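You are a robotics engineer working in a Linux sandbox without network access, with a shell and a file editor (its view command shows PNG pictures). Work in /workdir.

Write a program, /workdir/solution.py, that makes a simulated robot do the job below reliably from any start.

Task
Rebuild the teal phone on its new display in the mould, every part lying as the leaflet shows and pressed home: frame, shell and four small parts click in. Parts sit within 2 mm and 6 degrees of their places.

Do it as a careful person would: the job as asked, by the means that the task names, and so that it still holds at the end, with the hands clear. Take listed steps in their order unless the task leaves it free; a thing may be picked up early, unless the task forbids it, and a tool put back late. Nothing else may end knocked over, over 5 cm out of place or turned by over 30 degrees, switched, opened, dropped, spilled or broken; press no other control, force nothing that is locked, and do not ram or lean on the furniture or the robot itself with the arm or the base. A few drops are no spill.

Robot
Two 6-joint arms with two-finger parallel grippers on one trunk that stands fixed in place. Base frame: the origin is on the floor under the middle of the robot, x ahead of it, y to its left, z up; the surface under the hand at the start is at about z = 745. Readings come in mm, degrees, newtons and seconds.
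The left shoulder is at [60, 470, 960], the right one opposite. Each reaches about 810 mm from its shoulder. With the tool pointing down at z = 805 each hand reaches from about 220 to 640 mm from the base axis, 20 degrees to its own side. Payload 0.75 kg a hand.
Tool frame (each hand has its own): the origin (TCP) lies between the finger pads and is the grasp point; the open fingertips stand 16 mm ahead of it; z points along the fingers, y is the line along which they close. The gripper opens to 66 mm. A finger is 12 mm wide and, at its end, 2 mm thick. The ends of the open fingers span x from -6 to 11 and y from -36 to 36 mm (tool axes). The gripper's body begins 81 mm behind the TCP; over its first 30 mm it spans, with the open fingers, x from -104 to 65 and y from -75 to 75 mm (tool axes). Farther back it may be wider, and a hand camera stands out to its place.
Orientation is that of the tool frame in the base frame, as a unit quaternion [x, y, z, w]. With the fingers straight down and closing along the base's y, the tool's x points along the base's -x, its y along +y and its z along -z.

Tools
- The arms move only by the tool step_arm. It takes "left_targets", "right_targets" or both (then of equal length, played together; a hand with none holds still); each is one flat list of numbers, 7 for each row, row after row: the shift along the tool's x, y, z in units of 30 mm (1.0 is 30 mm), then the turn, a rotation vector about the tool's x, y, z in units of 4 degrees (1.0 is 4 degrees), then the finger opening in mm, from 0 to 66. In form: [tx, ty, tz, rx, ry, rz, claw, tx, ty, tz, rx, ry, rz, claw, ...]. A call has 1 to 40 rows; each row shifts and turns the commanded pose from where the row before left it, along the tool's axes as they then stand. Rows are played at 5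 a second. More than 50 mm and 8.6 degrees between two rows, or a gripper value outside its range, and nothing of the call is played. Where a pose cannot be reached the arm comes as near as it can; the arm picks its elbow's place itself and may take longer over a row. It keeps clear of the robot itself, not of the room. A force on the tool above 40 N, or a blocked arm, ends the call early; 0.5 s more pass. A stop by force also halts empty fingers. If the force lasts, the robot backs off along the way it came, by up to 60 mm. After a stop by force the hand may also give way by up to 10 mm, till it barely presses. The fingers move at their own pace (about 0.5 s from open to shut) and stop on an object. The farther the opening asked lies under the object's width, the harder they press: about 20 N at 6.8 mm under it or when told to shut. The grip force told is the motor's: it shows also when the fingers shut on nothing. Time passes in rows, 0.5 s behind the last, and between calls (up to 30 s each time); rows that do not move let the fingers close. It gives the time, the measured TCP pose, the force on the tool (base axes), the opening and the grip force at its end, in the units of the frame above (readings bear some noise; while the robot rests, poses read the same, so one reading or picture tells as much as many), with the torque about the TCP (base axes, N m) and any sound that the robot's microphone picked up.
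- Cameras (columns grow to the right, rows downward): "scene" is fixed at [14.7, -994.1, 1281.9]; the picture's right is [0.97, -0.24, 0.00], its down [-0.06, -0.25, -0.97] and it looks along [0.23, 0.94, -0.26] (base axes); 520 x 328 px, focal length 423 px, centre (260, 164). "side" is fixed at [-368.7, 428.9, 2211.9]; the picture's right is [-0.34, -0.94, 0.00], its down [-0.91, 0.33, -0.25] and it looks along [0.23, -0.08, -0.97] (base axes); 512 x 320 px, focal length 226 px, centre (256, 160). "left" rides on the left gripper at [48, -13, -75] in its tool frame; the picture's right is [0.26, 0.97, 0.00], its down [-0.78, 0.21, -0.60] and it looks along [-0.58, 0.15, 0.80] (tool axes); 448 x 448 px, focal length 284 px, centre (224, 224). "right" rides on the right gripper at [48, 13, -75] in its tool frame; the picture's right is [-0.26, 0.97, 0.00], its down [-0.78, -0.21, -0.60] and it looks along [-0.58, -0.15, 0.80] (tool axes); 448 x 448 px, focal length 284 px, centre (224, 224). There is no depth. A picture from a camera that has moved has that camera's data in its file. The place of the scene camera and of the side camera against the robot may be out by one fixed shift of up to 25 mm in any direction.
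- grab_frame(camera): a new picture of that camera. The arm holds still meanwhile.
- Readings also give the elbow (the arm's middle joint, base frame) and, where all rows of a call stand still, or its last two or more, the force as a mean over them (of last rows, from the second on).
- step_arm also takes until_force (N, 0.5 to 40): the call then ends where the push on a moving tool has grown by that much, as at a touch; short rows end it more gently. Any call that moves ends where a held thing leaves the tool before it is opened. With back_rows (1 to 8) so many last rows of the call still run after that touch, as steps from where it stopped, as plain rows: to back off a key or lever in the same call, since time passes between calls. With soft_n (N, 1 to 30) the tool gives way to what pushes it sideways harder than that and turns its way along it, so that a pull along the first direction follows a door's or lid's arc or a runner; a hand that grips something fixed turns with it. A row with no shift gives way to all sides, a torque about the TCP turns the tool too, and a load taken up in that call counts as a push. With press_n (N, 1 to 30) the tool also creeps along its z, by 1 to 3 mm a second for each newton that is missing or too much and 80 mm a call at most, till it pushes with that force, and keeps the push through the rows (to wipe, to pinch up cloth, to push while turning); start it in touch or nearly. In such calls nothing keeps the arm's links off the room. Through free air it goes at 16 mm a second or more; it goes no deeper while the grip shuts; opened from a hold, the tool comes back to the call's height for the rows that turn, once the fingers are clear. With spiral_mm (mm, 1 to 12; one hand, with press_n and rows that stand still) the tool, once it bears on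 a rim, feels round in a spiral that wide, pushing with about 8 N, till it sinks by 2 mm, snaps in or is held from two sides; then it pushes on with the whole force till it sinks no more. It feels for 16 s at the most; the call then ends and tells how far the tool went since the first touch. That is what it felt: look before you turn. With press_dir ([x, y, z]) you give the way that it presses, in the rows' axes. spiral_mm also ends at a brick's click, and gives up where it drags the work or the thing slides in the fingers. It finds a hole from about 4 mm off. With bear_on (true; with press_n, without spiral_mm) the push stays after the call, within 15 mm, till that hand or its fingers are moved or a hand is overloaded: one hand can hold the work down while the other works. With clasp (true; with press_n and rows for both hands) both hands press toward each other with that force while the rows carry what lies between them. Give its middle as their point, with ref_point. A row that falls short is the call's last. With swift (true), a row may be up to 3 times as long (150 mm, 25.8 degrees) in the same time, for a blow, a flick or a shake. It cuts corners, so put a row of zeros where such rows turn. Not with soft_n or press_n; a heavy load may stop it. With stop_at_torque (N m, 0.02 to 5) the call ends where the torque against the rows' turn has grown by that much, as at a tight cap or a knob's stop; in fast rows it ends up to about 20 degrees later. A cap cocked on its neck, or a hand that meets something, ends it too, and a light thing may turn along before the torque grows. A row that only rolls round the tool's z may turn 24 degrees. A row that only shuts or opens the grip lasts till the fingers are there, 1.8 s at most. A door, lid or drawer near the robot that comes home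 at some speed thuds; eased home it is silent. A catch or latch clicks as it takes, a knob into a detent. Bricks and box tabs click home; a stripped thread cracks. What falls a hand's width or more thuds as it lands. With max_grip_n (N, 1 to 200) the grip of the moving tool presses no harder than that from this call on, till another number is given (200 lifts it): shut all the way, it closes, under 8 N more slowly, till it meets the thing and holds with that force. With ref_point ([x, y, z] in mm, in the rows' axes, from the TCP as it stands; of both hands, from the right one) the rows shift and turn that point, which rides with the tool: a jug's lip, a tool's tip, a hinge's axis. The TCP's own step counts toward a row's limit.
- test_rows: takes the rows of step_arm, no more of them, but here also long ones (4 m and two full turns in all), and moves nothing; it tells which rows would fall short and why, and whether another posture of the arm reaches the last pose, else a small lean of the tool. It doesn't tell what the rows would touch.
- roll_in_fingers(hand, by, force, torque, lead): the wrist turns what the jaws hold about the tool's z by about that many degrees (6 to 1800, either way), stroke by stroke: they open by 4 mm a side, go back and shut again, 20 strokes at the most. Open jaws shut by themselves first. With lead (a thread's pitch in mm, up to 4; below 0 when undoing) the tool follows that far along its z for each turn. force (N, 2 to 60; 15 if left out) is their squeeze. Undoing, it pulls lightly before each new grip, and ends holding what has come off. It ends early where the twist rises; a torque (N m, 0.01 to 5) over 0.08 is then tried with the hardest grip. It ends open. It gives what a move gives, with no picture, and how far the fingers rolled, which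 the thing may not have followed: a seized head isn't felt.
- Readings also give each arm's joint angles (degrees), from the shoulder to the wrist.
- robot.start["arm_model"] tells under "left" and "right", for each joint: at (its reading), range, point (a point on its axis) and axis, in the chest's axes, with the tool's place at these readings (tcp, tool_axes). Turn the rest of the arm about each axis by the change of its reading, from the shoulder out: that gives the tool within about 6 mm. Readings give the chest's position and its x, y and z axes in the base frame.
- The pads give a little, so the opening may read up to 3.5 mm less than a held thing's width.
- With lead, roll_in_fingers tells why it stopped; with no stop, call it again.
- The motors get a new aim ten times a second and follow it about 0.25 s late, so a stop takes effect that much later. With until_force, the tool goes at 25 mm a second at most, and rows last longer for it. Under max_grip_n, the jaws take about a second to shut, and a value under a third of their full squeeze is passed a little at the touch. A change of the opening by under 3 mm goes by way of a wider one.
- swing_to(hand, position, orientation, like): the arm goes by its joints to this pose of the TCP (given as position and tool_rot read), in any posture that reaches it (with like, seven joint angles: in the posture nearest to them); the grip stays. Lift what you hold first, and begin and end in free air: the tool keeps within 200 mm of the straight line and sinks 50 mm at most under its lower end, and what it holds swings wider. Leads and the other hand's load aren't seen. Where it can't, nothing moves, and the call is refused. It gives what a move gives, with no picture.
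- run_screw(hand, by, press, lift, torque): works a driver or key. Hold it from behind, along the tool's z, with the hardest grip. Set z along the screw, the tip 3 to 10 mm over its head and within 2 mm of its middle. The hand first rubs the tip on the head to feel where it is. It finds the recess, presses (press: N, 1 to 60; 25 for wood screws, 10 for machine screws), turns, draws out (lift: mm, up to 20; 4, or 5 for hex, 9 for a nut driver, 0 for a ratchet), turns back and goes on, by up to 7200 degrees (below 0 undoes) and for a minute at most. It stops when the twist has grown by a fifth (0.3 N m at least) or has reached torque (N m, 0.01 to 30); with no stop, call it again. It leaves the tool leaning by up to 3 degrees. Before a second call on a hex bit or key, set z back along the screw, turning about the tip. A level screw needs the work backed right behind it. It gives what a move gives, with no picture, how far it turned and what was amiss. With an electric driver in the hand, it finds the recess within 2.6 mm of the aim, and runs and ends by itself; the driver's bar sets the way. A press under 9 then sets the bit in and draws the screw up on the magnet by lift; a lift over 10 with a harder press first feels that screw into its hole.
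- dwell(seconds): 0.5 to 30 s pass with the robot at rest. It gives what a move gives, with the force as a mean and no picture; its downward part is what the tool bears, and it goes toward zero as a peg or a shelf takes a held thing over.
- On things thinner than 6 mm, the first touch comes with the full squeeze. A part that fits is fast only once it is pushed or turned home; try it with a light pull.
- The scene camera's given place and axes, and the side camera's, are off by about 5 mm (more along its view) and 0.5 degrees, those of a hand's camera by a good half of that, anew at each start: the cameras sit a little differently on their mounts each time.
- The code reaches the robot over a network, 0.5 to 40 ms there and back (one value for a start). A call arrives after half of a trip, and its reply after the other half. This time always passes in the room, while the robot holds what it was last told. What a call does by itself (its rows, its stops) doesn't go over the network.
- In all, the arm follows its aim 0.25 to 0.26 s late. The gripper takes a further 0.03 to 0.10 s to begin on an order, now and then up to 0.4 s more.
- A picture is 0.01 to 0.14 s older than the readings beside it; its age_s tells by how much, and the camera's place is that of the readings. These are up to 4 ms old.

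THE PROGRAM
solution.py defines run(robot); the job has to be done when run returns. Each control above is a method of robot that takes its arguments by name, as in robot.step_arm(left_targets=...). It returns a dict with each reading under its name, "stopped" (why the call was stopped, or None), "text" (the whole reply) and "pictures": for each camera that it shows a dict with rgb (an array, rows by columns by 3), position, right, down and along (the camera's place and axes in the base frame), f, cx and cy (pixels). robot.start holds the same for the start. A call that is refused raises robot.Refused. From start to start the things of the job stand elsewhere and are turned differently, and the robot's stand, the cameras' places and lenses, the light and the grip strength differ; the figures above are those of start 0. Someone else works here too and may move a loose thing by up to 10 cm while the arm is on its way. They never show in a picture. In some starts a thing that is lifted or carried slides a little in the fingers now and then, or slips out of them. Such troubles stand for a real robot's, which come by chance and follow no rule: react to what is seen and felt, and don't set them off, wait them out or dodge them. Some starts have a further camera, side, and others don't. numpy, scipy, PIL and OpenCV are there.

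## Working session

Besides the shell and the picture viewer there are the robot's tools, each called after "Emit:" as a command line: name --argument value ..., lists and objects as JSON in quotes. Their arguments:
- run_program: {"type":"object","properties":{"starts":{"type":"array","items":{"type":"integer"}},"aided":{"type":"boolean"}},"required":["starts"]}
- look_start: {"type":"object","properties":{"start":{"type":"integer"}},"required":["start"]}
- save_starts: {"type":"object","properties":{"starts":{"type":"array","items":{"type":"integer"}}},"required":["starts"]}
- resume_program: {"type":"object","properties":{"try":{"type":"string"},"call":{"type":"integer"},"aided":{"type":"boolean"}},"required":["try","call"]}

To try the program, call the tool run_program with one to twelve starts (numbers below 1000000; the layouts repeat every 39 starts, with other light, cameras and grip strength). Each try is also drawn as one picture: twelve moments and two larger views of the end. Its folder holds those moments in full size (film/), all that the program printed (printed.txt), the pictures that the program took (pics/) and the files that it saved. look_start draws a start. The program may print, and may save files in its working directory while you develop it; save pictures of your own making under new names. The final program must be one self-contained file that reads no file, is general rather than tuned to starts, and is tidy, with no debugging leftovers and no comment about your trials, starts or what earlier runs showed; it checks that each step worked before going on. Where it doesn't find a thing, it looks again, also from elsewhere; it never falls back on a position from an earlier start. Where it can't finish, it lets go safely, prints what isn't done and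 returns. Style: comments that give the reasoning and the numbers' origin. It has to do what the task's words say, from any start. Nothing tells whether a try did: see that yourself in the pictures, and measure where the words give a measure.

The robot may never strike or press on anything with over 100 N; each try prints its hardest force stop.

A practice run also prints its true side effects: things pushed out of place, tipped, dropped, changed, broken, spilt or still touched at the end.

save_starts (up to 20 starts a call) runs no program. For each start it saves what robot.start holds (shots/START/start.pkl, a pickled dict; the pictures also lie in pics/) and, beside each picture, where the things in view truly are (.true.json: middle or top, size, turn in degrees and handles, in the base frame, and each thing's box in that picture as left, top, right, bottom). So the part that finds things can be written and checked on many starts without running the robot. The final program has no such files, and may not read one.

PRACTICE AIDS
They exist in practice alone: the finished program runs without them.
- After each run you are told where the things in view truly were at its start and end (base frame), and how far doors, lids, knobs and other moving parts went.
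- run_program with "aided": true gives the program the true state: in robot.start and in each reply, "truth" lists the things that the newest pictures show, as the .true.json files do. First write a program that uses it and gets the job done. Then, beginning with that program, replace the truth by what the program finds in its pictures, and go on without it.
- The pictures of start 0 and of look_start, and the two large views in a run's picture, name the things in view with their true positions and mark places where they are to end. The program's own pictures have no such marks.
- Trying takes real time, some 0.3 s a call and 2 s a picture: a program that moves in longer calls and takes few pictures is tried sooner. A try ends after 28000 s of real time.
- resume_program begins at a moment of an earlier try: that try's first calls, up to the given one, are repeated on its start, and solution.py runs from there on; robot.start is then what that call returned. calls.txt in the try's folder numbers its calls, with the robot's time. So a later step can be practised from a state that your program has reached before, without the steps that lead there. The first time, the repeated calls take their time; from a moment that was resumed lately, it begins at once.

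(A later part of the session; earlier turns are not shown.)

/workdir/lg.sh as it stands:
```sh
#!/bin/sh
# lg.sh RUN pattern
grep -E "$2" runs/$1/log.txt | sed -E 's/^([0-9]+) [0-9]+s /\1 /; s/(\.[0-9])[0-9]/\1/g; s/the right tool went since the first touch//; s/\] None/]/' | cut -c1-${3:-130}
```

Emit:
run_program --starts '[1,4,8,9,10,12,26,29,31,42,45,46]' --aided true

```text
start 1: the program crashed; ended at 1785 s after 1060 calls; force stops 0; side effects: none; picture: runs/031_start1/film.png
truly, at the start (base frame, mm): small display middle [445.0, 420.0, 759.0], turned -94.0 degrees; earpiece middle [452.0, -80.0, 760.0], turned -66.0 degrees; selfie camera middle [470.0, -122.0, 760.0], turned -66.0 degrees; vibration motor middle [433.0, -37.0, 760.0], turned -66.0 degrees; main board middle [558.0, 11.0, 759.0], turned -66.0 degrees; charging board middle [581.0, -40.0, 760.0], turned -66.0 degrees; headphone jack middle [491.0, -169.0, 760.0], turned -66.0 degrees; slim battery middle [611.0, -108.0, 760.0], turned -66.0 degrees; mid frame middle [535.0, 414.0, 760.0], turned -94.0 degrees; main camera middle [484.0, -15.0, 760.0], turned -66.0 degrees; shield lid middle [505.0, -62.0, 759.0], turned -66.0 degrees; loudspeaker middle [527.0, -112.0, 760.0], turned -66.0 degrees; teal phone shell middle [625.0, 407.0, 762.0], turned -94.0 degrees; camera glass middle [548.0, -159.0, 759.0], turned -66.0 degrees; module rest middle [536.0, -77.0, 751.0], turned -66.0 degrees; display mould middle [560.0, 205.0, 758.0], turned -90.0 degrees
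truly, at the end (base frame, mm): small display middle [563.0, 201.0, 768.0], turned -93.0 degrees; vibration motor middle [585.0, 255.0, 772.0], turned -104.0 degrees; main board middle [571.0, 6.0, 759.0], turned -69.0 degrees; slim battery middle [617.0, -116.0, 760.0], turned -69.0 degrees; mid frame middle [563.0, 201.0, 771.0], turned -93.0 degrees; loudspeaker middle [302.0, -310.0, 754.0], turned 105.0 degrees; teal phone shell middle [625.0, 407.0, 762.0], turned -94.0 degrees; panel rest middle [535.0, 414.0, 751.0], turned -94.0 degrees; display mould middle [563.0, 201.0, 758.0], turned -93.0 degrees; red phone middle [700.0, -575.0, 785.0], turned -90.0 degrees
Traceback (most recent call last):
  File "solution.py", line 1916, in run
    finally:dump()
            ~~~~^^
  File "solution.py", line 1842, in dump
    pickle.dump(LOG,open('log.pkl','wb'))
    ~~~~~~~~~~~^^^^^^^^^^^^^^^^^^^^^^^^^^
_pickle.PicklingError: Can't pickle <class '<run_path>.Slab'>: import of module '<run_path>' failed

start 4: the program crashed; ended at 1860 s after 813 calls; force stops 0; side effects: none; picture: runs/031_start4/film.png
truly, at the start (base frame, mm): small display middle [439.0, 293.0, 759.0], turned -81.0 degrees; earpiece middle [417.0, -122.0, 760.0], turned -82.0 degrees; selfie camera middle [423.0, -168.0, 760.0], turned -82.0 degrees; vibration motor middle [410.0, -77.0, 760.0], turned -82.0 degrees; main board middle [544.0, -64.0, 759.0], turned -82.0 degrees; charging board middle [551.0, -120.0, 760.0], turned -82.0 degrees; slim battery middle [562.0, -193.0, 760.0], turned -82.0 degrees; mid frame middle [528.0, 307.0, 760.0], turned -81.0 degrees; main camera middle [466.0, -69.0, 760.0], turned -82.0 degrees; shield lid middle [473.0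, -121.0, 759.0], turned -82.0 degrees; loudspeaker middle [480.0, -174.0, 760.0], turned -82.0 degrees; teal phone shell middle [617.0, 321.0, 762.0], turned -81.0 degrees; camera glass middle [488.0, -225.0, 759.0], turned -82.0 degrees; panel rest middle [528.0, 307.0, 751.0], turned -81.0 degrees; module rest middle [498.0, -143.0, 751.0], turned -82.0 degrees; display mould middle [510.0, 105.0, 758.0], turned -90.0 degrees
truly, at the end (base frame, mm): small display middle [505.0, 92.0, 768.0], turned -93.0 degrees; selfie camera middle [316.0, -288.0, 747.0], turned 91.0 degrees; main board middle [557.0, -76.0, 759.0], turned -87.0 degrees; charging board middle [560.0, -132.0, 760.0], turned -87.0 degrees; headphone jack middle [306.0, -312.0, 752.0], turned 11.0 degrees; slim battery middle [564.0, -206.0, 760.0], turned -87.0 degrees; mid frame middle [505.0, 92.0, 771.0], turned -93.0 degrees; shield lid middle [482.0, -126.0, 759.0], turned -87.0 degrees; teal phone shell middle [617.0, 321.0, 762.0], turned -81.0 degrees; panel rest middle [528.0, 307.0, 751.0], turned -81.0 degrees; module rest middle [505.0, -151.0, 751.0], turned -87.0 degrees; display mould middle [505.0, 92.0, 758.0], turned -93.0 degrees; red phone middle [650.0, -675.0, 785.0], turned -90.0 degrees
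Traceback (most recent call last):
  File "solution.py", line 1916, in run
    finally:dump()
            ~~~~^^
  File "solution.py", line 1842, in dump
    pickle.dump(LOG,open('log.pkl','wb'))
    ~~~~~~~~~~~^^^^^^^^^^^^^^^^^^^^^^^^^^
_pickle.PicklingError: Can't pickle <class '<run_path>.Slab'>: import of module '<run_path>' failed

start 8: the program crashed; ended at 2684 s after 1509 calls; force stops 0; side effects: none; picture: runs/031_start8/film.png
truly, at the start (base frame, mm): small display middle [428.0, 352.0, 759.0], turned -71.0 degrees; earpiece middle [472.0, -80.0, 760.0], turned -92.0 degrees; selfie camera middle [470.0, -126.0, 760.0], turned -92.0 degrees; vibration motor middle [473.0, -34.0, 760.0], turned -92.0 degrees; main board middle [607.0, -46.0, 759.0], turned -92.0 degrees; charging board middle [605.0, -102.0, 760.0], turned -92.0 degrees; headphone jack middle [468.0, -178.0, 760.0], turned -92.0 degrees; slim battery middle [602.0, -175.0, 760.0], turned -92.0 degrees; mid frame middle [513.0, 382.0, 760.0], turned -71.0 degrees; main camera middle [529.0, -36.0, 760.0], turned -92.0 degrees; shield lid middle [527.0, -88.0, 759.0], turned -92.0 degrees; loudspeaker middle [525.0, -142.0, 760.0], turned -92.0 degrees; teal phone shell middle [598.0, 412.0, 762.0], turned -71.0 degrees; camera glass middle [523.0, -194.0, 759.0], turned -92.0 degrees; panel rest middle [513.0, 382.0, 751.0], turned -71.0 degrees; module rest middle [548.0, -115.0, 751.0], turned -92.0 degrees
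truly, at the end (base frame, mm): small display middle [291.0, 21.0, 768.0], turned -99.0 degrees; earpiece middle [296.0, -262.0, 747.0], turned 106.0 degrees; selfie camera middle [473.0, -128.0, 760.0], turned -95.0 degrees; vibration motor middle [477.0, -38.0, 754.0], turned -96.0 degrees; main board middle [612.0, -53.0, 759.0], turned -94.0 degrees; charging board middle [252.0, -90.0, 747.0], turned 64.0 degrees; headphone jack middle [469.0, -180.0, 760.0], turned -96.0 degrees; slim battery middle [603.0, -183.0, 760.0], turned -95.0 degrees; mid frame middle [280.0, -54.0, 772.0], turned -92.0 degrees; main camera middle [537.0, -41.0, 760.0], turned -94.0 degrees; shield lid middle [534.0, -93.0, 759.0], turned -95.0 degrees; loudspeaker middle [528.0, -147.0, 760.0], turned -95.0 degrees; teal phone shell middle [598.0, 412.0, 762.0], turned -71.0 degrees; camera glass middle [524.0, -199.0, 759.0], turned -95.0 degrees; panel rest middle [513.0, 382.0, 751.0], turned -71.0 degrees; red phone middle [650.0, -625.0, 785.0], turned -90.0 degrees
Not done: the mould is not back at its place (the mould was not found).
Traceback (most recent call last):
  File "solution.py", line 1916, in run
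    finally:dump()
            ~~~~^^
  File "solution.py", line 1842, in dump
    pickle.dump(LOG,open('log.pkl','wb'))
    ~~~~~~~~~~~^^^^^^^^^^^^^^^^^^^^^^^^^^
_pickle.PicklingError: Can't pickle <class '<run_path>.Slab'>: import of module '<run_path>' failed

start 9: the program did not end by itself; ended at 703 s after 470 calls; force stops 0; side effects: none; picture: runs/031_start9/film.png
truly, at the start (base frame, mm): small display middle [450.0, 314.0, 759.0], turned -96.0 degrees; earpiece middle [389.0, -179.0, 760.0], turned -70.0 degrees; selfie camera middle [405.0, -222.0, 760.0], turned -70.0 degrees; vibration motor middle [373.0, -136.0, 760.0], turned -70.0 degrees; main board middle [501.0, -95.0, 759.0], turned -70.0 degrees; charging board middle [520.0, -148.0, 760.0], turned -70.0 degrees; headphone jack middle [423.0, -271.0, 760.0], turned -70.0 degrees; slim battery middle [546.0, -217.0, 760.0], turned -70.0 degrees; mid frame middle [540.0, 305.0, 760.0], turned -96.0 degrees; main camera middle [426.0, -116.0, 760.0], turned -70.0 degrees; shield lid middle [444.0, -165.0, 759.0], turned -70.0 degrees; loudspeaker middle [462.0, -216.0, 760.0], turned -70.0 degrees; teal phone shell middle [629.0, 296.0, 762.0], turned -96.0 degrees; module rest middle [473.0, -182.0, 751.0], turned -70.0 degrees; display mould middle [510.0, 105.0, 758.0], turned -90.0 degrees; panel rest middle [540.0, 305.0, 751.0], turned -96.0 degrees
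truly, at the end (base frame, mm): small display middle [290.0, -37.0, 768.0], turned -87.0 degrees; main board middle [288.0, -3.0, 772.0], turned -87.0 degrees; charging board middle [483.0, -236.0, 760.0], turned -78.0 degrees; slim battery middle [498.0, -309.0, 760.0], turned -78.0 degrees; mid frame middle [290.0, -37.0, 771.0], turned -87.0 degrees; shield lid middle [299.0, -262.0, 758.0], turned -16.0 degrees; teal phone shell middle [629.0, 296.0, 762.0], turned -96.0 degrees; display mould middle [290.0, -37.0, 758.0], turned -87.0 degrees; panel rest middle [540.0, 305.0, 751.0], turned -96.0 degrees; module rest middle [432.0, -264.0, 751.0], turned -78.0 degrees

start 10: the program crashed; ended at 1270 s after 1075 calls; force stops 0; side effects: none; picture: runs/031_start10/film.png
truly, at the start (base frame, mm): small display middle [474.0, 332.0, 759.0], turned -101.0 degrees; earpiece middle [344.0, -70.0, 760.0], turned -91.0 degrees; selfie camera middle [343.0, -116.0, 760.0], turned -91.0 degrees; vibration motor middle [344.0, -24.0, 760.0], turned -91.0 degrees; main board middle [478.0, -33.0, 759.0], turned -91.0 degrees; charging board middle [477.0, -89.0, 760.0], turned -91.0 degrees; headphone jack middle [342.0, -168.0, 760.0], turned -91.0 degrees; slim battery middle [476.0, -163.0, 760.0], turned -91.0 degrees; mid frame middle [563.0, 315.0, 760.0], turned -101.0 degrees; main camera middle [400.0, -26.0, 760.0], turned -91.0 degrees; shield lid middle [399.0, -78.0, 759.0], turned -91.0 degrees; loudspeaker middle [398.0, -132.0, 760.0], turned -91.0 degrees; teal phone shell middle [651.0, 297.0, 762.0], turned -101.0 degrees; camera glass middle [397.0, -184.0, 759.0], turned -91.0 degrees; panel rest middle [563.0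, 315.0, 751.0], turned -101.0 degrees; module rest middle [421.0, -104.0, 751.0], turned -91.0 degrees
truly, at the end (base frame, mm): small display middle [508.0, 97.0, 768.0], turned -94.0 degrees; main board middle [487.0, -45.0, 759.0], turned -94.0 degrees; slim battery middle [478.0, -175.0, 760.0], turned -94.0 degrees; mid frame middle [508.0, 97.0, 771.0], turned -94.0 degrees; shield lid middle [406.0, -85.0, 759.0], turned -94.0 degrees; teal phone shell middle [508.0, 97.0, 774.0], turned -94.0 degrees; panel rest middle [560.0, 314.0, 751.0], turned -101.0 degrees; module rest middle [426.0, -113.0, 751.0], turned -94.0 degrees; display mould middle [508.0, 97.0, 758.0], turned -94.0 degrees; red phone middle [650.0, -675.0, 785.0], turned -90.0 degrees
Traceback (most recent call last):
  File "solution.py", line 1916, in run
    finally:dump()
            ~~~~^^
  File "solution.py", line 1842, in dump
    pickle.dump(LOG,open('log.pkl','wb'))
    ~~~~~~~~~~~^^^^^^^^^^^^^^^^^^^^^^^^^^
_pickle.PicklingError: Can't pickle <class '<run_path>.Slab'>: import of module '<run_path>' failed

start 12: the program ran to its end; ended at 1610 s after 1269 calls; force stops 0; side effects: none; picture: runs/031_start12/film.png
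truly, at the start (base frame, mm): small display middle [391.0, 335.0, 759.0], turned -68.0 degrees; main board middle [612.0, -63.0, 759.0], turned -88.0 degrees; slim battery middle [616.0, -193.0, 760.0], turned -88.0 degrees; mid frame middle [475.0, 368.0, 760.0], turned -68.0 degrees; teal phone shell middle [559.0, 401.0, 762.0], turned -68.0 degrees; panel rest middle [475.0, 368.0, 751.0], turned -68.0 degrees; display mould middle [510.0, 105.0, 758.0], turned -90.0 degrees; red phone middle [650.0, -675.0, 785.0], turned -90.0 degrees; yellow phone middle [650.0, -765.0, 785.0], turned -90.0 degrees
truly, at the end (base frame, mm): small display middle [510.0, 100.0, 768.0], turned -94.0 degrees; slim battery middle [510.0, 91.0, 773.0], turned -94.0 degrees; mid frame middle [510.0, 100.0, 771.0], turned -94.0 degrees; teal phone shell middle [510.0, 100.0, 774.0], turned -94.0 degrees; camera glass middle [527.0, 138.0, 778.0], turned -79.0 degrees; panel rest middle [475.0, 368.0, 751.0], turned -68.0 degrees; display mould middle [510.0, 99.0, 758.0], turned -94.0 degrees; module rest middle [560.0, -139.0, 751.0], turned -89.0 degrees; red phone middle [650.0, -675.0, 785.0], turned -90.0 degrees
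Not done: the module rest is not back at its place (out of reach).

start 26: the program ran to its end; ended at 1529 s after 1297 calls; force stops 0; side effects: none; picture: runs/031_start26/film.png
truly, at the start (base frame, mm): small display middle [418.0, 362.0, 759.0], turned -67.0 degrees; earpiece middle [415.0, -91.0, 760.0], turned -68.0 degrees; selfie camera middle [432.0, -134.0, 760.0], turned -68.0 degrees; vibration motor middle [398.0, -49.0, 760.0], turned -68.0 degrees; main board middle [524.0, -4.0, 759.0], turned -68.0 degrees; charging board middle [545.0, -56.0, 760.0], turned -68.0 degrees; slim battery middle [573.0, -124.0, 760.0], turned -68.0 degrees; mid frame middle [500.0, 397.0, 760.0], turned -67.0 degrees; main camera middle [450.0, -28.0, 760.0], turned -68.0 degrees; shield lid middle [469.0, -76.0, 759.0], turned -68.0 degrees; loudspeaker middle [490.0, -126.0, 760.0], turned -68.0 degrees; teal phone shell middle [583.0, 433.0, 762.0], turned -67.0 degrees; camera glass middle [509.0, -174.0, 759.0], turned -68.0 degrees; panel rest middle [500.0, 397.0, 751.0], turned -67.0 degrees; module rest middle [499.0, -92.0, 751.0], turned -68.0 degrees; display mould middle [610.0, 155.0, 758.0], turned -90.0 degrees
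truly, at the end (base frame, mm): small display middle [292.0, -44.0, 768.0], turned -84.0 degrees; main board middle [288.0, -10.0, 772.0], turned -84.0 degrees; slim battery middle [293.0, -52.0, 773.0], turned -84.0 degrees; mid frame middle [292.0, -44.0, 771.0], turned -84.0 degrees; teal phone shell middle [292.0, -44.0, 774.0], turned -84.0 degrees; panel rest middle [500.0, 397.0, 751.0], turned -67.0 degrees; module rest middle [493.0, -186.0, 751.0], turned -21.0 degrees; display mould middle [292.0, -44.0, 758.0], turned -84.0 degrees
Not done: the mould is not back at its place (the mould was not found).

start 29: the program ran to its end; ended at 1895 s after 1409 calls; force stops 0; side effects: none; picture: runs/031_start29/film.png
truly, at the start (base frame, mm): small display middle [343.0, 434.0, 759.0], turned -106.0 degrees; earpiece middle [393.0, -98.0, 760.0], turned -76.0 degrees; selfie camera middle [405.0, -143.0, 760.0], turned -76.0 degrees; vibration motor middle [382.0, -54.0, 760.0], turned -76.0 degrees; main board middle [513.0, -26.0, 759.0], turned -76.0 degrees; charging board middle [527.0, -80.0, 760.0], turned -76.0 degrees; headphone jack middle [418.0, -193.0, 760.0], turned -76.0 degrees; slim battery middle [545.0, -152.0, 760.0], turned -76.0 degrees; mid frame middle [429.0, 409.0, 760.0], turned -106.0 degrees; main camera middle [436.0, -40.0, 760.0], turned -76.0 degrees; shield lid middle [449.0, -90.0, 759.0], turned -76.0 degrees; loudspeaker middle [462.0, -142.0, 760.0], turned -76.0 degrees; teal phone shell middle [516.0, 384.0, 762.0], turned -106.0 degrees; module rest middle [477.0, -110.0, 751.0], turned -76.0 degrees; display mould middle [510.0, 155.0, 758.0], turned -90.0 degrees; panel rest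 middle [429.0, 409.0, 751.0], turned -106.0 degrees
truly, at the end (base frame, mm): small display middle [511.0, 152.0, 768.0], turned -92.0 degrees; main board middle [512.0, 186.0, 772.0], turned -92.0 degrees; slim battery middle [511.0, 143.0, 773.0], turned -92.0 degrees; mid frame middle [511.0, 152.0, 771.0], turned -92.0 degrees; teal phone shell middle [511.0, 152.0, 774.0], turned -92.0 degrees; camera glass middle [527.0, 191.0, 778.0], turned -108.0 degrees; panel rest middle [429.0, 409.0, 751.0], turned -106.0 degrees; module rest middle [392.0, -122.0, 751.0], turned -95.0 degrees; display mould middle [511.0, 151.0, 758.0], turned -92.0 degrees; red phone middle [650.0, -625.0, 785.0], turned -90.0 degrees

start 31: the program ran to its end; ended at 1643 s after 1327 calls; force stops 0; side effects: none; picture: runs/031_start31/film.png
truly, at the start (base frame, mm): small display middle [468.0, 397.0, 759.0], turned -115.0 degrees; main board middle [620.0, -91.0, 759.0], turned -109.0 degrees; slim battery middle [578.0, -214.0, 760.0], turned -109.0 degrees; mid frame middle [549.0, 359.0, 760.0], turned -115.0 degrees; teal phone shell middle [631.0, 321.0, 762.0], turned -115.0 degrees; red phone middle [650.0, -675.0, 785.0], turned -90.0 degrees; yellow phone middle [650.0, -765.0, 785.0], turned -90.0 degrees; display mould middle [510.0, 105.0, 758.0], turned -90.0 degrees
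truly, at the end (base frame, mm): small display middle [511.0, 99.0, 768.0], turned -94.0 degrees; main board middle [512.0, 133.0, 772.0], turned -93.0 degrees; slim battery middle [511.0, 90.0, 773.0], turned -93.0 degrees; mid frame middle [511.0, 99.0, 771.0], turned -93.0 degrees; teal phone shell middle [511.0, 99.0, 774.0], turned -93.0 degrees; camera glass middle [527.0, 137.0, 778.0], turned -82.0 degrees; panel rest middle [546.0, 360.0, 751.0], turned -115.0 degrees; module rest middle [535.0, -139.0, 751.0], turned -108.0 degrees; display mould middle [511.0, 98.0, 758.0], turned -93.0 degrees; red phone middle [650.0, -675.0, 785.0], turned -90.0 degrees

start 42: the program crashed; ended at 2857 s after 1894 calls; force stops 0; side effects: none; picture: runs/031_start42/film.png
truly, at the start (base frame, mm): small display middle [402.0, 362.0, 759.0], turned -109.0 degrees; earpiece middle [458.0, -105.0, 760.0], turned -95.0 degrees; main board middle [595.0, -78.0, 759.0], turned -95.0 degrees; charging board middle [590.0, -133.0, 760.0], turned -95.0 degrees; headphone jack middle [448.0, -202.0, 760.0], turned -95.0 degrees; slim battery middle [583.0, -207.0, 760.0], turned -95.0 degrees; mid frame middle [487.0, 333.0, 760.0], turned -109.0 degrees; main camera middle [518.0, -64.0, 760.0], turned -95.0 degrees; shield lid middle [513.0, -116.0, 759.0], turned -95.0 degrees; loudspeaker middle [508.0, -170.0, 760.0], turned -95.0 degrees; teal phone shell middle [572.0, 303.0, 762.0], turned -109.0 degrees; camera glass middle [503.0, -222.0, 759.0], turned -95.0 degrees; display mould middle [510.0, 105.0, 758.0], turned -90.0 degrees; panel rest middle [487.0, 333.0, 751.0], turned -109.0 degrees; module rest middle [532.0, -144.0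, 751.0], turned -95.0 degrees
truly, at the end (base frame, mm): small display middle [505.0, 95.0, 768.0], turned -93.0 degrees; main board middle [506.0, 129.0, 772.0], turned -92.0 degrees; slim battery middle [504.0, 87.0, 773.0], turned -93.0 degrees; mid frame middle [505.0, 95.0, 771.0], turned -93.0 degrees; teal phone shell middle [505.0, 95.0, 774.0], turned -93.0 degrees; camera glass middle [520.0, 134.0, 778.0], turned -104.0 degrees; panel rest middle [487.0, 333.0, 751.0], turned -109.0 degrees; module rest middle [440.0, -131.0, 751.0], turned -116.0 degrees; display mould middle [504.0, 95.0, 758.0], turned -93.0 degrees; red phone middle [650.0, -675.0, 785.0], turned -90.0 degrees
Traceback (most recent call last):
  File "solution.py", line 1916, in run
    finally:dump()
            ~~~~^^
  File "solution.py", line 1842, in dump
    pickle.dump(LOG,open('log.pkl','wb'))
    ~~~~~~~~~~~^^^^^^^^^^^^^^^^^^^^^^^^^^
_pickle.PicklingError: Can't pickle <class '<run_path>.Slab'>: import of module '<run_path>' failed

start 45: the program ran to its end; ended at 1501 s after 1287 calls; force stops 0; side effects: none; picture: runs/031_start45/film.png
truly, at the start (base frame, mm): small display middle [446.0, 384.0, 759.0], turned -106.0 degrees; earpiece middle [372.0, -101.0, 760.0], turned -106.0 degrees; selfie camera middle [359.0, -145.0, 760.0], turned -106.0 degrees; vibration motor middle [384.0, -57.0, 760.0], turned -106.0 degrees; main board middle [512.0, -99.0, 759.0], turned -106.0 degrees; charging board middle [496.0, -153.0, 760.0], turned -106.0 degrees; headphone jack middle [345.0, -195.0, 760.0], turned -106.0 degrees; slim battery middle [476.0, -224.0, 760.0], turned -106.0 degrees; mid frame middle [532.0, 359.0, 760.0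], turned -106.0 degrees; main camera middle [438.0, -72.0, 760.0], turned -106.0 degrees; shield lid middle [424.0, -122.0, 759.0], turned -106.0 degrees; loudspeaker middle [409.0, -174.0, 760.0], turned -106.0 degrees; teal phone shell middle [619.0, 334.0, 762.0], turned -106.0 degrees; camera glass middle [395.0, -224.0, 759.0], turned -106.0 degrees; module rest middle [438.0, -153.0, 751.0], turned -106.0 degrees; display mould middle [510.0, 105.0, 758.0], turned -90.0 degrees
truly, at the end (base frame, mm): small display middle [506.0, 95.0, 768.0], turned -94.0 degrees; mid frame middle [506.0, 95.0, 771.0], turned -94.0 degrees; teal phone shell middle [506.0, 95.0, 774.0], turned -94.0 degrees; camera glass middle [522.0, 133.0, 778.0], turned -83.0 degrees; panel rest middle [530.0, 359.0, 751.0], turned -106.0 degrees; module rest middle [439.0, -154.0, 751.0], turned -108.0 degrees; display mould middle [505.0, 94.0, 758.0], turned -94.0 degrees; red phone middle [650.0, -675.0, 785.0], turned -90.0 degrees

start 46: the program crashed; ended at 1765 s after 1329 calls; force stops 0; side effects: none; picture: runs/031_start46/film.png
truly, at the start (base frame, mm): small display middle [438.0, 334.0, 759.0], turned -83.0 degrees; earpiece middle [453.0, -97.0, 760.0], turned -115.0 degrees; main board middle [591.0, -118.0, 759.0], turned -115.0 degrees; charging board middle [567.0, -169.0, 760.0], turned -115.0 degrees; headphone jack middle [411.0, -185.0, 760.0], turned -115.0 degrees; slim battery middle [535.0, -236.0, 760.0], turned -115.0 degrees; mid frame middle [527.0, 346.0, 760.0], turned -83.0 degrees; main camera middle [524.0, -79.0, 760.0], turned -115.0 degrees; shield lid middle [501.0, -126.0, 759.0], turned -115.0 degrees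; loudspeaker middle [478.0, -175.0, 760.0], turned -115.0 degrees; teal phone shell middle [616.0, 357.0, 762.0], turned -83.0 degrees; camera glass middle [456.0, -222.0, 759.0], turned -115.0 degrees; panel rest middle [527.0, 346.0, 751.0], turned -83.0 degrees; display mould middle [510.0, 105.0, 758.0], turned -90.0 degrees; module rest middle [510.0, -159.0, 751.0], turned -115.0 degrees
truly, at the end (base frame, mm): small display middle [510.0, 100.0, 768.0], turned -94.0 degrees; main board middle [592.0, -117.0, 759.0], turned -114.0 degrees; slim battery middle [539.0, -236.0, 760.0], turned -114.0 degrees; mid frame middle [510.0, 100.0, 771.0], turned -94.0 degrees; loudspeaker middle [313.0, -295.0, 754.0], turned -88.0 degrees; teal phone shell middle [616.0, 357.0, 762.0], turned -83.0 degrees; panel rest middle [527.0, 346.0, 751.0], turned -83.0 degrees; module rest middle [511.0, -161.0, 751.0], turned -114.0 degrees; display mould middle [510.0, 100.0, 758.0], turned -94.0 degrees; red phone middle [650.0, -675.0, 785.0], turned -90.0 degrees
Traceback (most recent call last):
  File "solution.py", line 1916, in run
    finally:dump()
            ~~~~^^
  File "solution.py", line 1842, in dump
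    pickle.dump(LOG,open('log.pkl','wb'))
    ~~~~~~~~~~~^^^^^^^^^^^^^^^^^^^^^^^^^^
_pickle.PicklingError: Can't pickle <class '<run_path>.Slab'>: import of module '<run_path>' failed
```

```bash
cd /workdir; for s in 12 26 29 31 42 45 46; do echo "== $s"; ./lg.sh 031_start$s "TROUBLE|STUCK|AGAIN|MISSED|STRAY|FINISHED|CRASH|SLID|now |pull|turn " 140; done
```

```text
== 12
41 now modules [445.6 -272.3 745.2] -88.9 [0.0 0.0 -0.4 3.7 -0.3 0.9]
73 now mould [287.2 -36.5 744.9] -87.0 [0.0 0.0 -0.3 -0.5 0.6 -1.1]
745 TEXT ['stopped in row 3 (right hand): the held thing left the tool; the commanded pose is now the measured one'] stopped in row 3 (right
745 TROUBLE speaker Astray [286.1 -83.6 795.7]
763 STRAY speaker mould [278.7 -74.2 771.2] [13.3 2.6 -0.3] -88.3 up T [282.0, -82.0, 775.0] yaw -90.0 tilt 14 [772.0, 779.0]
1091 SLID glass
1238 now mould [507.9 96.7 743.6] -94.2 [0.0 0.0 -0.0 -0.6 0.3 -1.7]
1260 now modules [557.8 -126.8 745.4] 92.0 [0.0 -0.0 -0.2 3.3 -0.7 0.6]
1260 TROUBLE bring out of reach
1262 TROUBLE bring out of reach
1264 TROUBLE bring out of reach
1266 TROUBLE bring out of reach
1269 FINISHED 6 14
== 26
42 now modules [433.4 -261.0 744.1] -78.1 [0.0 -0.0 0.1 1.7 0.0 1.3]
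63 now modules [433.5 -262.3 744.6] -78.1 [0.0 -0.0 0.0 1.6 0.1 1.3]
95 now mould [296.0 -39.9 744.4] -83.6 [0.0 -0.1 0.3 2.3 0.9 -5.0]
1198 TROUBLE bring the mould was not found
1209 TROUBLE bring the mould was not found
1220 TROUBLE bring the mould was not found
1231 TROUBLE bring the mould was not found
1254 now modules [487.0 -108.2 744.7] -36.1 [0.0 0.0 -0.0 1.6 0.1 1.3]
1276 now modules [485.0 -99.4 744.7] 147.2 [0.0 0.0 -0.0 1.6 0.1 1.3]
1296 now modules [490.5 -181.3 744.7] -19.8 [0.0 0.0 -0.0 1.6 0.1 1.3]
1297 FINISHED 6 14
== 29
42 now modules [436.9 -263.6 745.6] -82.1 [0.0 -0.0 0.0 -1.3 0.2 2.0]
73 now mould [281.5 -43.9 743.7] -89.2 [0.0 0.3 -0.9 0.7 2.0 0.6]
119 TEXT ['stopped (left hand): the held thing left the tool; the commanded pose is now the measured one'] stopped (left hand): the held thi
119 TROUBLE display Astray [296.9 165.9 751.4]
137 STRAY display mould [294.9 171.8 745.2] [0.0 0.0 0.0] -97.0 up T [297.0, 169.0, 746.0] yaw -97.0 tilt 0 [745.0, 747.0]
542 AGAIN ear [0.1 -0.7]
1068 AGAIN batt [0.1 0.1]
1146 TEXT ['stopped (left hand): the held thing left the tool; the commanded pose is now the measured one'] stopped (left hand): the held th
1146 TROUBLE shell Astray [509.4 343.1 767.0]
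1164 STRAY shell panels [506.7 346.3 757.3] [-5.6 -2.7 -0.1] -105.7 up T [511.0, 345.0, 759.0] yaw -106.0 tilt 6 [750.0, 768.0]
1346 now mould [504.7 153.0 744.1] -92.7 [0.0 0.0 -0.4 0.2 2.1 1.5]
1368 now modules [482.0 -121.5 745.2] 11.3 [0.0 0.1 -0.0 -1.1 0.2 1.6]
1388 now modules [390.3 -125.4 745.1] -4.8 [0.0 0.2 0.0 -1.1 0.1 1.7]
1408 now modules [393.5 -125.7 745.0] 84.3 [0.0 0.1 -0.0 -1.2 0.1 1.7]
1409 FINISHED 6 14
== 31
42 now modules [442.0 -278.8 744.9] -89.5 [0.0 -0.0 0.1 -0.1 1.3 -3.0]
74 now mould [291.6 -38.7 743.8] -87.3 [0.0 0.4 -1.3 -5.0 1.2 -3.0]
933 TEXT ['stopped (right hand): the held thing left the tool; the commanded pose is now the measured one'] stopped (right hand): the held t
933 TROUBLE batt Astray [455.1 -223.9 765.1]
951 STRAY batt modules [451.4 -246.3 748.4] [0.0 0.0 0.0] -88.3 up T [456.0, -246.0, 752.0] yaw -88.0 tilt 0 [750.0, 755.0]
1037 now panels [497.6 357.5 747.0] -115.5 [0.0 0.1 -0.7 -5.1 0.8 -2.7]
1150 TROUBLE glass Astray [426.8 -356.6 760.8]
1171 STRAY glass modules [446.8 -359.4 748.2] [0.0 0.0 0.0] -92.4 up T [452.0, -359.0, 751.0] yaw -92.0 tilt 0 [750.0, 753.0]
1278 now panels [542.5 342.8 746.5] -116.5 [0.0 0.1 -0.5 -5.1 0.7 -2.9]
1304 now mould [498.4 82.2 743.0] -95.1 [0.0 0.1 -0.5 -5.1 0.8 -2.8]
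1326 now modules [531.0 -140.5 744.0] -107.9 [0.0 0.0 0.3 -0.3 1.1 -2.8]
1327 FINISHED 6 14
== 42
42 now modules [447.4 -271.3 744.9] -89.8 [0.0 -0.1 0.2 -1.1 0.1 0.8]
74 now mould [297.2 -36.5 743.9] -88.6 [0.0 0.0 -0.4 -0.1 -0.1 -0.2]
97 now mould [296.7 -35.7 744.1] -88.5 [0.0 0.0 -0.5 -0.1 0.0 -0.3]
302 MISSED 0.0
306 TROUBLE vib Astray [369.3 -193.9 758.1]
321 STRAY vib modules [372.4 -201.9 749.4] [0.0 0.0 0.0] -89.2 True T [372.0, -196.0, 754.0] yaw -1.0 tilt 90 [749.0, 760.0]
359 TROUBLE vib Astray [311.6 -246.2 744.2]
370 STRAY vib modules [312.6 -246.6 743.8] [0.0 0.0 0.0] -94.3 True T [313.0, -244.0, 749.0] yaw -3.0 tilt 90 [744.0, 754.0]
370 turn vib [312.6 -246.6 743.8] -94.3 180.0 [18.8 26.4 140.3 96.8 36.5 20.7] [55.2 47.9 90.0 -22.2 86.1 160.1]
400 TROUBLE vib Astray [312.7 -249.7 748.6]
409 STRAY vib modules [313.1 -245.6 742.4] [0.0 0.0 0.0] -96.8 up T [314.0, -242.0, 747.0] yaw -103.0 tilt 0 [745.0, 749.0]
443 MISSED 0.1
447 TROUBLE vib Astray [313.0 -246.1 743.3]
464 STRAY vib modules [320.3 -295.7 742.1] [0.0 0.0 0.0] -97.1 up T [321.0, -292.0, 747.0] yaw -106.0 tilt 0 [745.0, 749.0]
544 AGAIN vib [0.4 0.1]
728 AGAIN ear [0.0 0.0]
774 AGAIN ear [0.0 0.0]
798 SLID ear
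819 AGAIN ear [0.0 0.0]
894 AGAIN ear [0.0 0.6]
953 AGAIN ear [-0.1 0.7]
1486 AGAIN batt [0.0 0.0]
1517 TEXT ['stopped (right hand): the held thing left the tool; the commanded pose is now the measured one'] stopped (right hand): the held 
1517 TROUBLE batt Astray [294.4 -41.9 773.9]
1527 STRAY batt mould [296.7 -45.0 768.4] [0.5 2.0 -0.0] -88.8 up T [295.0, -42.0, 773.0] yaw -89.0 tilt 2 [770.0, 777.0]
1531 AGAIN batt [0.0 0.0]
1606 TEXT ['stopped (left hand): the held thing left the tool; the commanded pose is now the measured one'] stopped (left hand): the held th
1606 TROUBLE shell Astray [553.8 310.0 766.6]
1624 STRAY shell panels [559.0 306.9 754.8] [7.0 -0.2 0.0] -108.6 up T [557.0, 308.0, 758.0] yaw -108.0 tilt 7 [751.0, 766.0]
1830 now mould [504.6 94.9 742.0] -92.9 [0.0 -0.0 0.1 -0.3 -0.5 -0.1]
1852 now modules [535.0 -150.4 743.7] 83.6 [0.0 -0.0 0.4 -1.2 -0.2 0.6]
1874 now modules [405.8 -188.3 743.8] -28.7 [0.0 0.0 0.5 -1.2 -0.2 0.6]
1893 now modules [440.4 -134.3 743.8] -116.4 [0.0 -0.0 0.4 -1.2 -0.1 0.6]
1894 FINISHED 6 14
== 45
42 now modules [445.1 -272.2 746.4] -91.4 [0.0 -0.3 -0.0 4.4 -0.3 -6.9]
72 now mould [294.9 -35.4 745.4] -87.5 [0.0 -0.1 -0.0 -2.7 -0.2 -2.9]
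1009 now panels [495.9 358.7 744.7] -107.0 [0.0 0.0 -0.0 -2.8 -0.5 -3.4]
1199 now panels [530.3 349.2 743.9] -107.6 [0.0 0.1 0.0 -2.9 -0.6 -3.5]
1225 now mould [501.1 84.1 743.4] -94.7 [0.0 0.1 -0.0 -2.9 -0.5 -3.5]
1246 now modules [437.2 -142.8 744.5] 76.2 [0.0 -0.0 -0.2 4.5 -0.3 -7.1]
1266 now modules [327.4 -197.6 744.3] -116.8 [0.0 -0.0 -0.2 4.5 -0.3 -7.1]
1286 now modules [433.5 -141.1 744.3] -106.4 [0.0 -0.0 -0.2 4.4 -0.4 -7.1]
1287 FINISHED 6 14
== 46
43 now modules [442.6 -280.5 746.9] -91.2 [0.0 -0.0 -0.2 -2.0 1.6 2.7]
74 now mould [289.8 -38.7 744.7] -88.8 [0.0 0.1 -0.3 -0.3 1.4 2.0]
271 TROUBLE vib Astray [306.1 -253.1 745.6]
282 STRAY vib modules [306.6 -253.8 745.6] [0.0 0.0 0.0] -105.3 False T [307.0, -249.0, 747.0] yaw -114.0 tilt 0 [745.0, 749.0]
282 turn vib [306.6 -253.8 745.6] -105.3 180.0 [21.3 24.5 146.6 116.8 35.3 12.4] [52.0 48.2 88.8 -16.7 88.7 164.7]
314 TROUBLE vib Astray [305.7 -257.4 752.4]
335 STRAY vib modules [186.2 -290.3 745.6] [0.0 0.0 0.0] -168.4 True T [303.0, -251.0, 749.0] yaw 165.0 tilt 90 [744.0, 755.0]
343 TROUBLE vib Trouble it found no way there; nothing moved
352 TROUBLE vib Trouble it found no way there; nothing moved
361 TROUBLE vib Trouble it found no way there; nothing moved
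370 TROUBLE vib Trouble it found no way there; nothing moved
379 TROUBLE vib Trouble it found no way there; nothing moved
388 TROUBLE vib Trouble it found no way there; nothing moved
397 TROUBLE vib Trouble it found no way there; nothing moved
406 TROUBLE vib Trouble it found no way there; nothing moved
415 TROUBLE vib Trouble it found no way there; nothing moved
424 TROUBLE vib Trouble it found no way there; nothing moved
433 TROUBLE vib Trouble it found no way there; nothing moved
442 TROUBLE vib Trouble it found no way there; nothing moved
451 TROUBLE vib Trouble it found no way there; nothing moved
460 TROUBLE vib Trouble it found no way there; nothing moved
469 TROUBLE vib Trouble it found no way there; nothing moved
478 TROUBLE vib Trouble it found no way there; nothing moved
487 TROUBLE vib Trouble it found no way there; nothing moved
496 TROUBLE vib Trouble it found no way there; nothing moved
505 TROUBLE vib Trouble it found no way there; nothing moved
514 TROUBLE vib Trouble it found no way there; nothing moved
523 TROUBLE vib Trouble it found no way there; nothing moved
532 TROUBLE vib Trouble it found no way there; nothing moved
541 TROUBLE vib Trouble it found no way there; nothing moved
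550 TROUBLE vib Trouble it found no way there; nothing moved
559 TROUBLE vib Trouble it found no way there; nothing moved
568 TROUBLE vib Trouble it found no way there; nothing moved
577 TROUBLE vib Trouble it found no way there; nothing moved
586 TROUBLE vib Trouble it found no way there; nothing moved
595 TROUBLE vib Trouble it found no way there; nothing moved
604 TROUBLE vib Trouble it found no way there; nothing moved
613 TROUBLE vib Trouble it found no way there; nothing moved
622 TROUBLE vib Trouble it found no way there; nothing moved
631 TROUBLE vib Trouble it found no way there; nothing moved
640 TROUBLE vib Trouble it found no way there; nothing moved
649 TROUBLE vib Trouble it found no way there; nothing moved
658 TROUBLE vib Trouble it found no way there; nothing moved
667 TROUBLE vib Trouble it found no way there; nothing moved
676 TROUBLE vib Trouble it found no way there; nothing moved
685 TROUBLE vib Trouble it found no way there; nothing moved
694 TROUBLE vib Trouble it found no way there; nothing moved
703 TROUBLE vib Trouble it found no way there; nothing moved
712 TROUBLE vib Trouble it found no way there; nothing moved
721 TROUBLE vib Trouble it found no way there; nothing moved
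730 TROUBLE vib Trouble it found no way there; nothing moved
739 TROUBLE vib Trouble it found no way there; nothing moved
740 STUCK Stuck('the vibration motor could not be fitted')
780 TROUBLE speaker Astray [312.6 -296.6 743.6]
791 STRAY speaker modules [312.7 -296.7 743.0] [0.0 0.0 0.0] -89.9 False T [314.0, -293.0, 747.0] yaw -89.0 tilt 0 [745.0, 749.0]
791 turn speaker [312.7 -296.7 743.0] -89.9 180.0 [7.5 26.6 140.4 81.9 40.1 20.2] [52.7 41.9 103.2 -27.5 77.9 159.2]
822 TROUBLE speaker Astray [312.1 -301.5 752.4]
839 STRAY speaker mould [190.7 -275.4 743.0] [0.0 0.0 0.0] -83.9 up T [313.0, -295.0, 754.0] yaw -88.0 tilt 90 [745.0, 764.0]
851 TROUBLE speaker Trouble it found no way there; nothing moved
864 TROUBLE speaker Trouble it found no way there; nothing moved
878 TEXT ['stops so far: 1', "stopped (right hand): the arm was blocked (hand on the robot's body); the commanded pose is now the measured o
878 TROUBLE speaker Trouble stopped (right hand): the arm was blocked (hand on the robot's body); the commanded pose is now the measured one
891 TROUBLE speaker Trouble it found no way there; nothing moved
904 TROUBLE speaker Trouble it found no way there; nothing moved
917 TROUBLE speaker Trouble it found no way there; nothing moved
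930 TROUBLE speaker Trouble it found no way there; nothing moved
943 TROUBLE speaker Trouble it found no way there; nothing moved
956 TROUBLE speaker Trouble it found no way there; nothing moved
969 TROUBLE speaker Trouble it found no way there; nothing moved
982 TROUBLE speaker Trouble it found no way there; nothing moved
995 TROUBLE speaker Trouble it found no way there; nothing moved
1008 TROUBLE speaker Trouble it found no way there; nothing moved
1021 TROUBLE speaker Trouble it found no way there; nothing moved
1034 TROUBLE speaker Trouble it found no way there; nothing moved
1047 TROUBLE speaker Trouble it found no way there; nothing moved
1060 TROUBLE speaker Trouble it found no way there; nothing moved
1073 TROUBLE speaker Trouble it found no way there; nothing moved
1086 TROUBLE speaker Trouble it found no way there; nothing moved
1099 TROUBLE speaker Trouble it found no way there; nothing moved
1112 TROUBLE speaker Trouble it found no way there; nothing moved
1125 TROUBLE speaker Trouble it found no way there; nothing moved
1138 TROUBLE speaker Trouble it found no way there; nothing moved
1151 TROUBLE speaker Trouble it found no way there; nothing moved
1164 TROUBLE speaker Trouble it found no way there; nothing moved
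1177 TROUBLE speaker Trouble it found no way there; nothing moved
1190 TROUBLE speaker Trouble it found no way there; nothing moved
1203 TROUBLE speaker Trouble it found no way there; nothing moved
1204 STUCK Stuck('test time')
1233 now mould [506.2 99.2 744.1] -94.1 [0.0 0.0 -0.0 -0.3 1.2 1.9]
1256 now modules [511.5 -166.6 744.3] -114.9 [0.0 0.5 -0.4 -2.1 1.5 3.0]
1257 FINISHED 1 2
```

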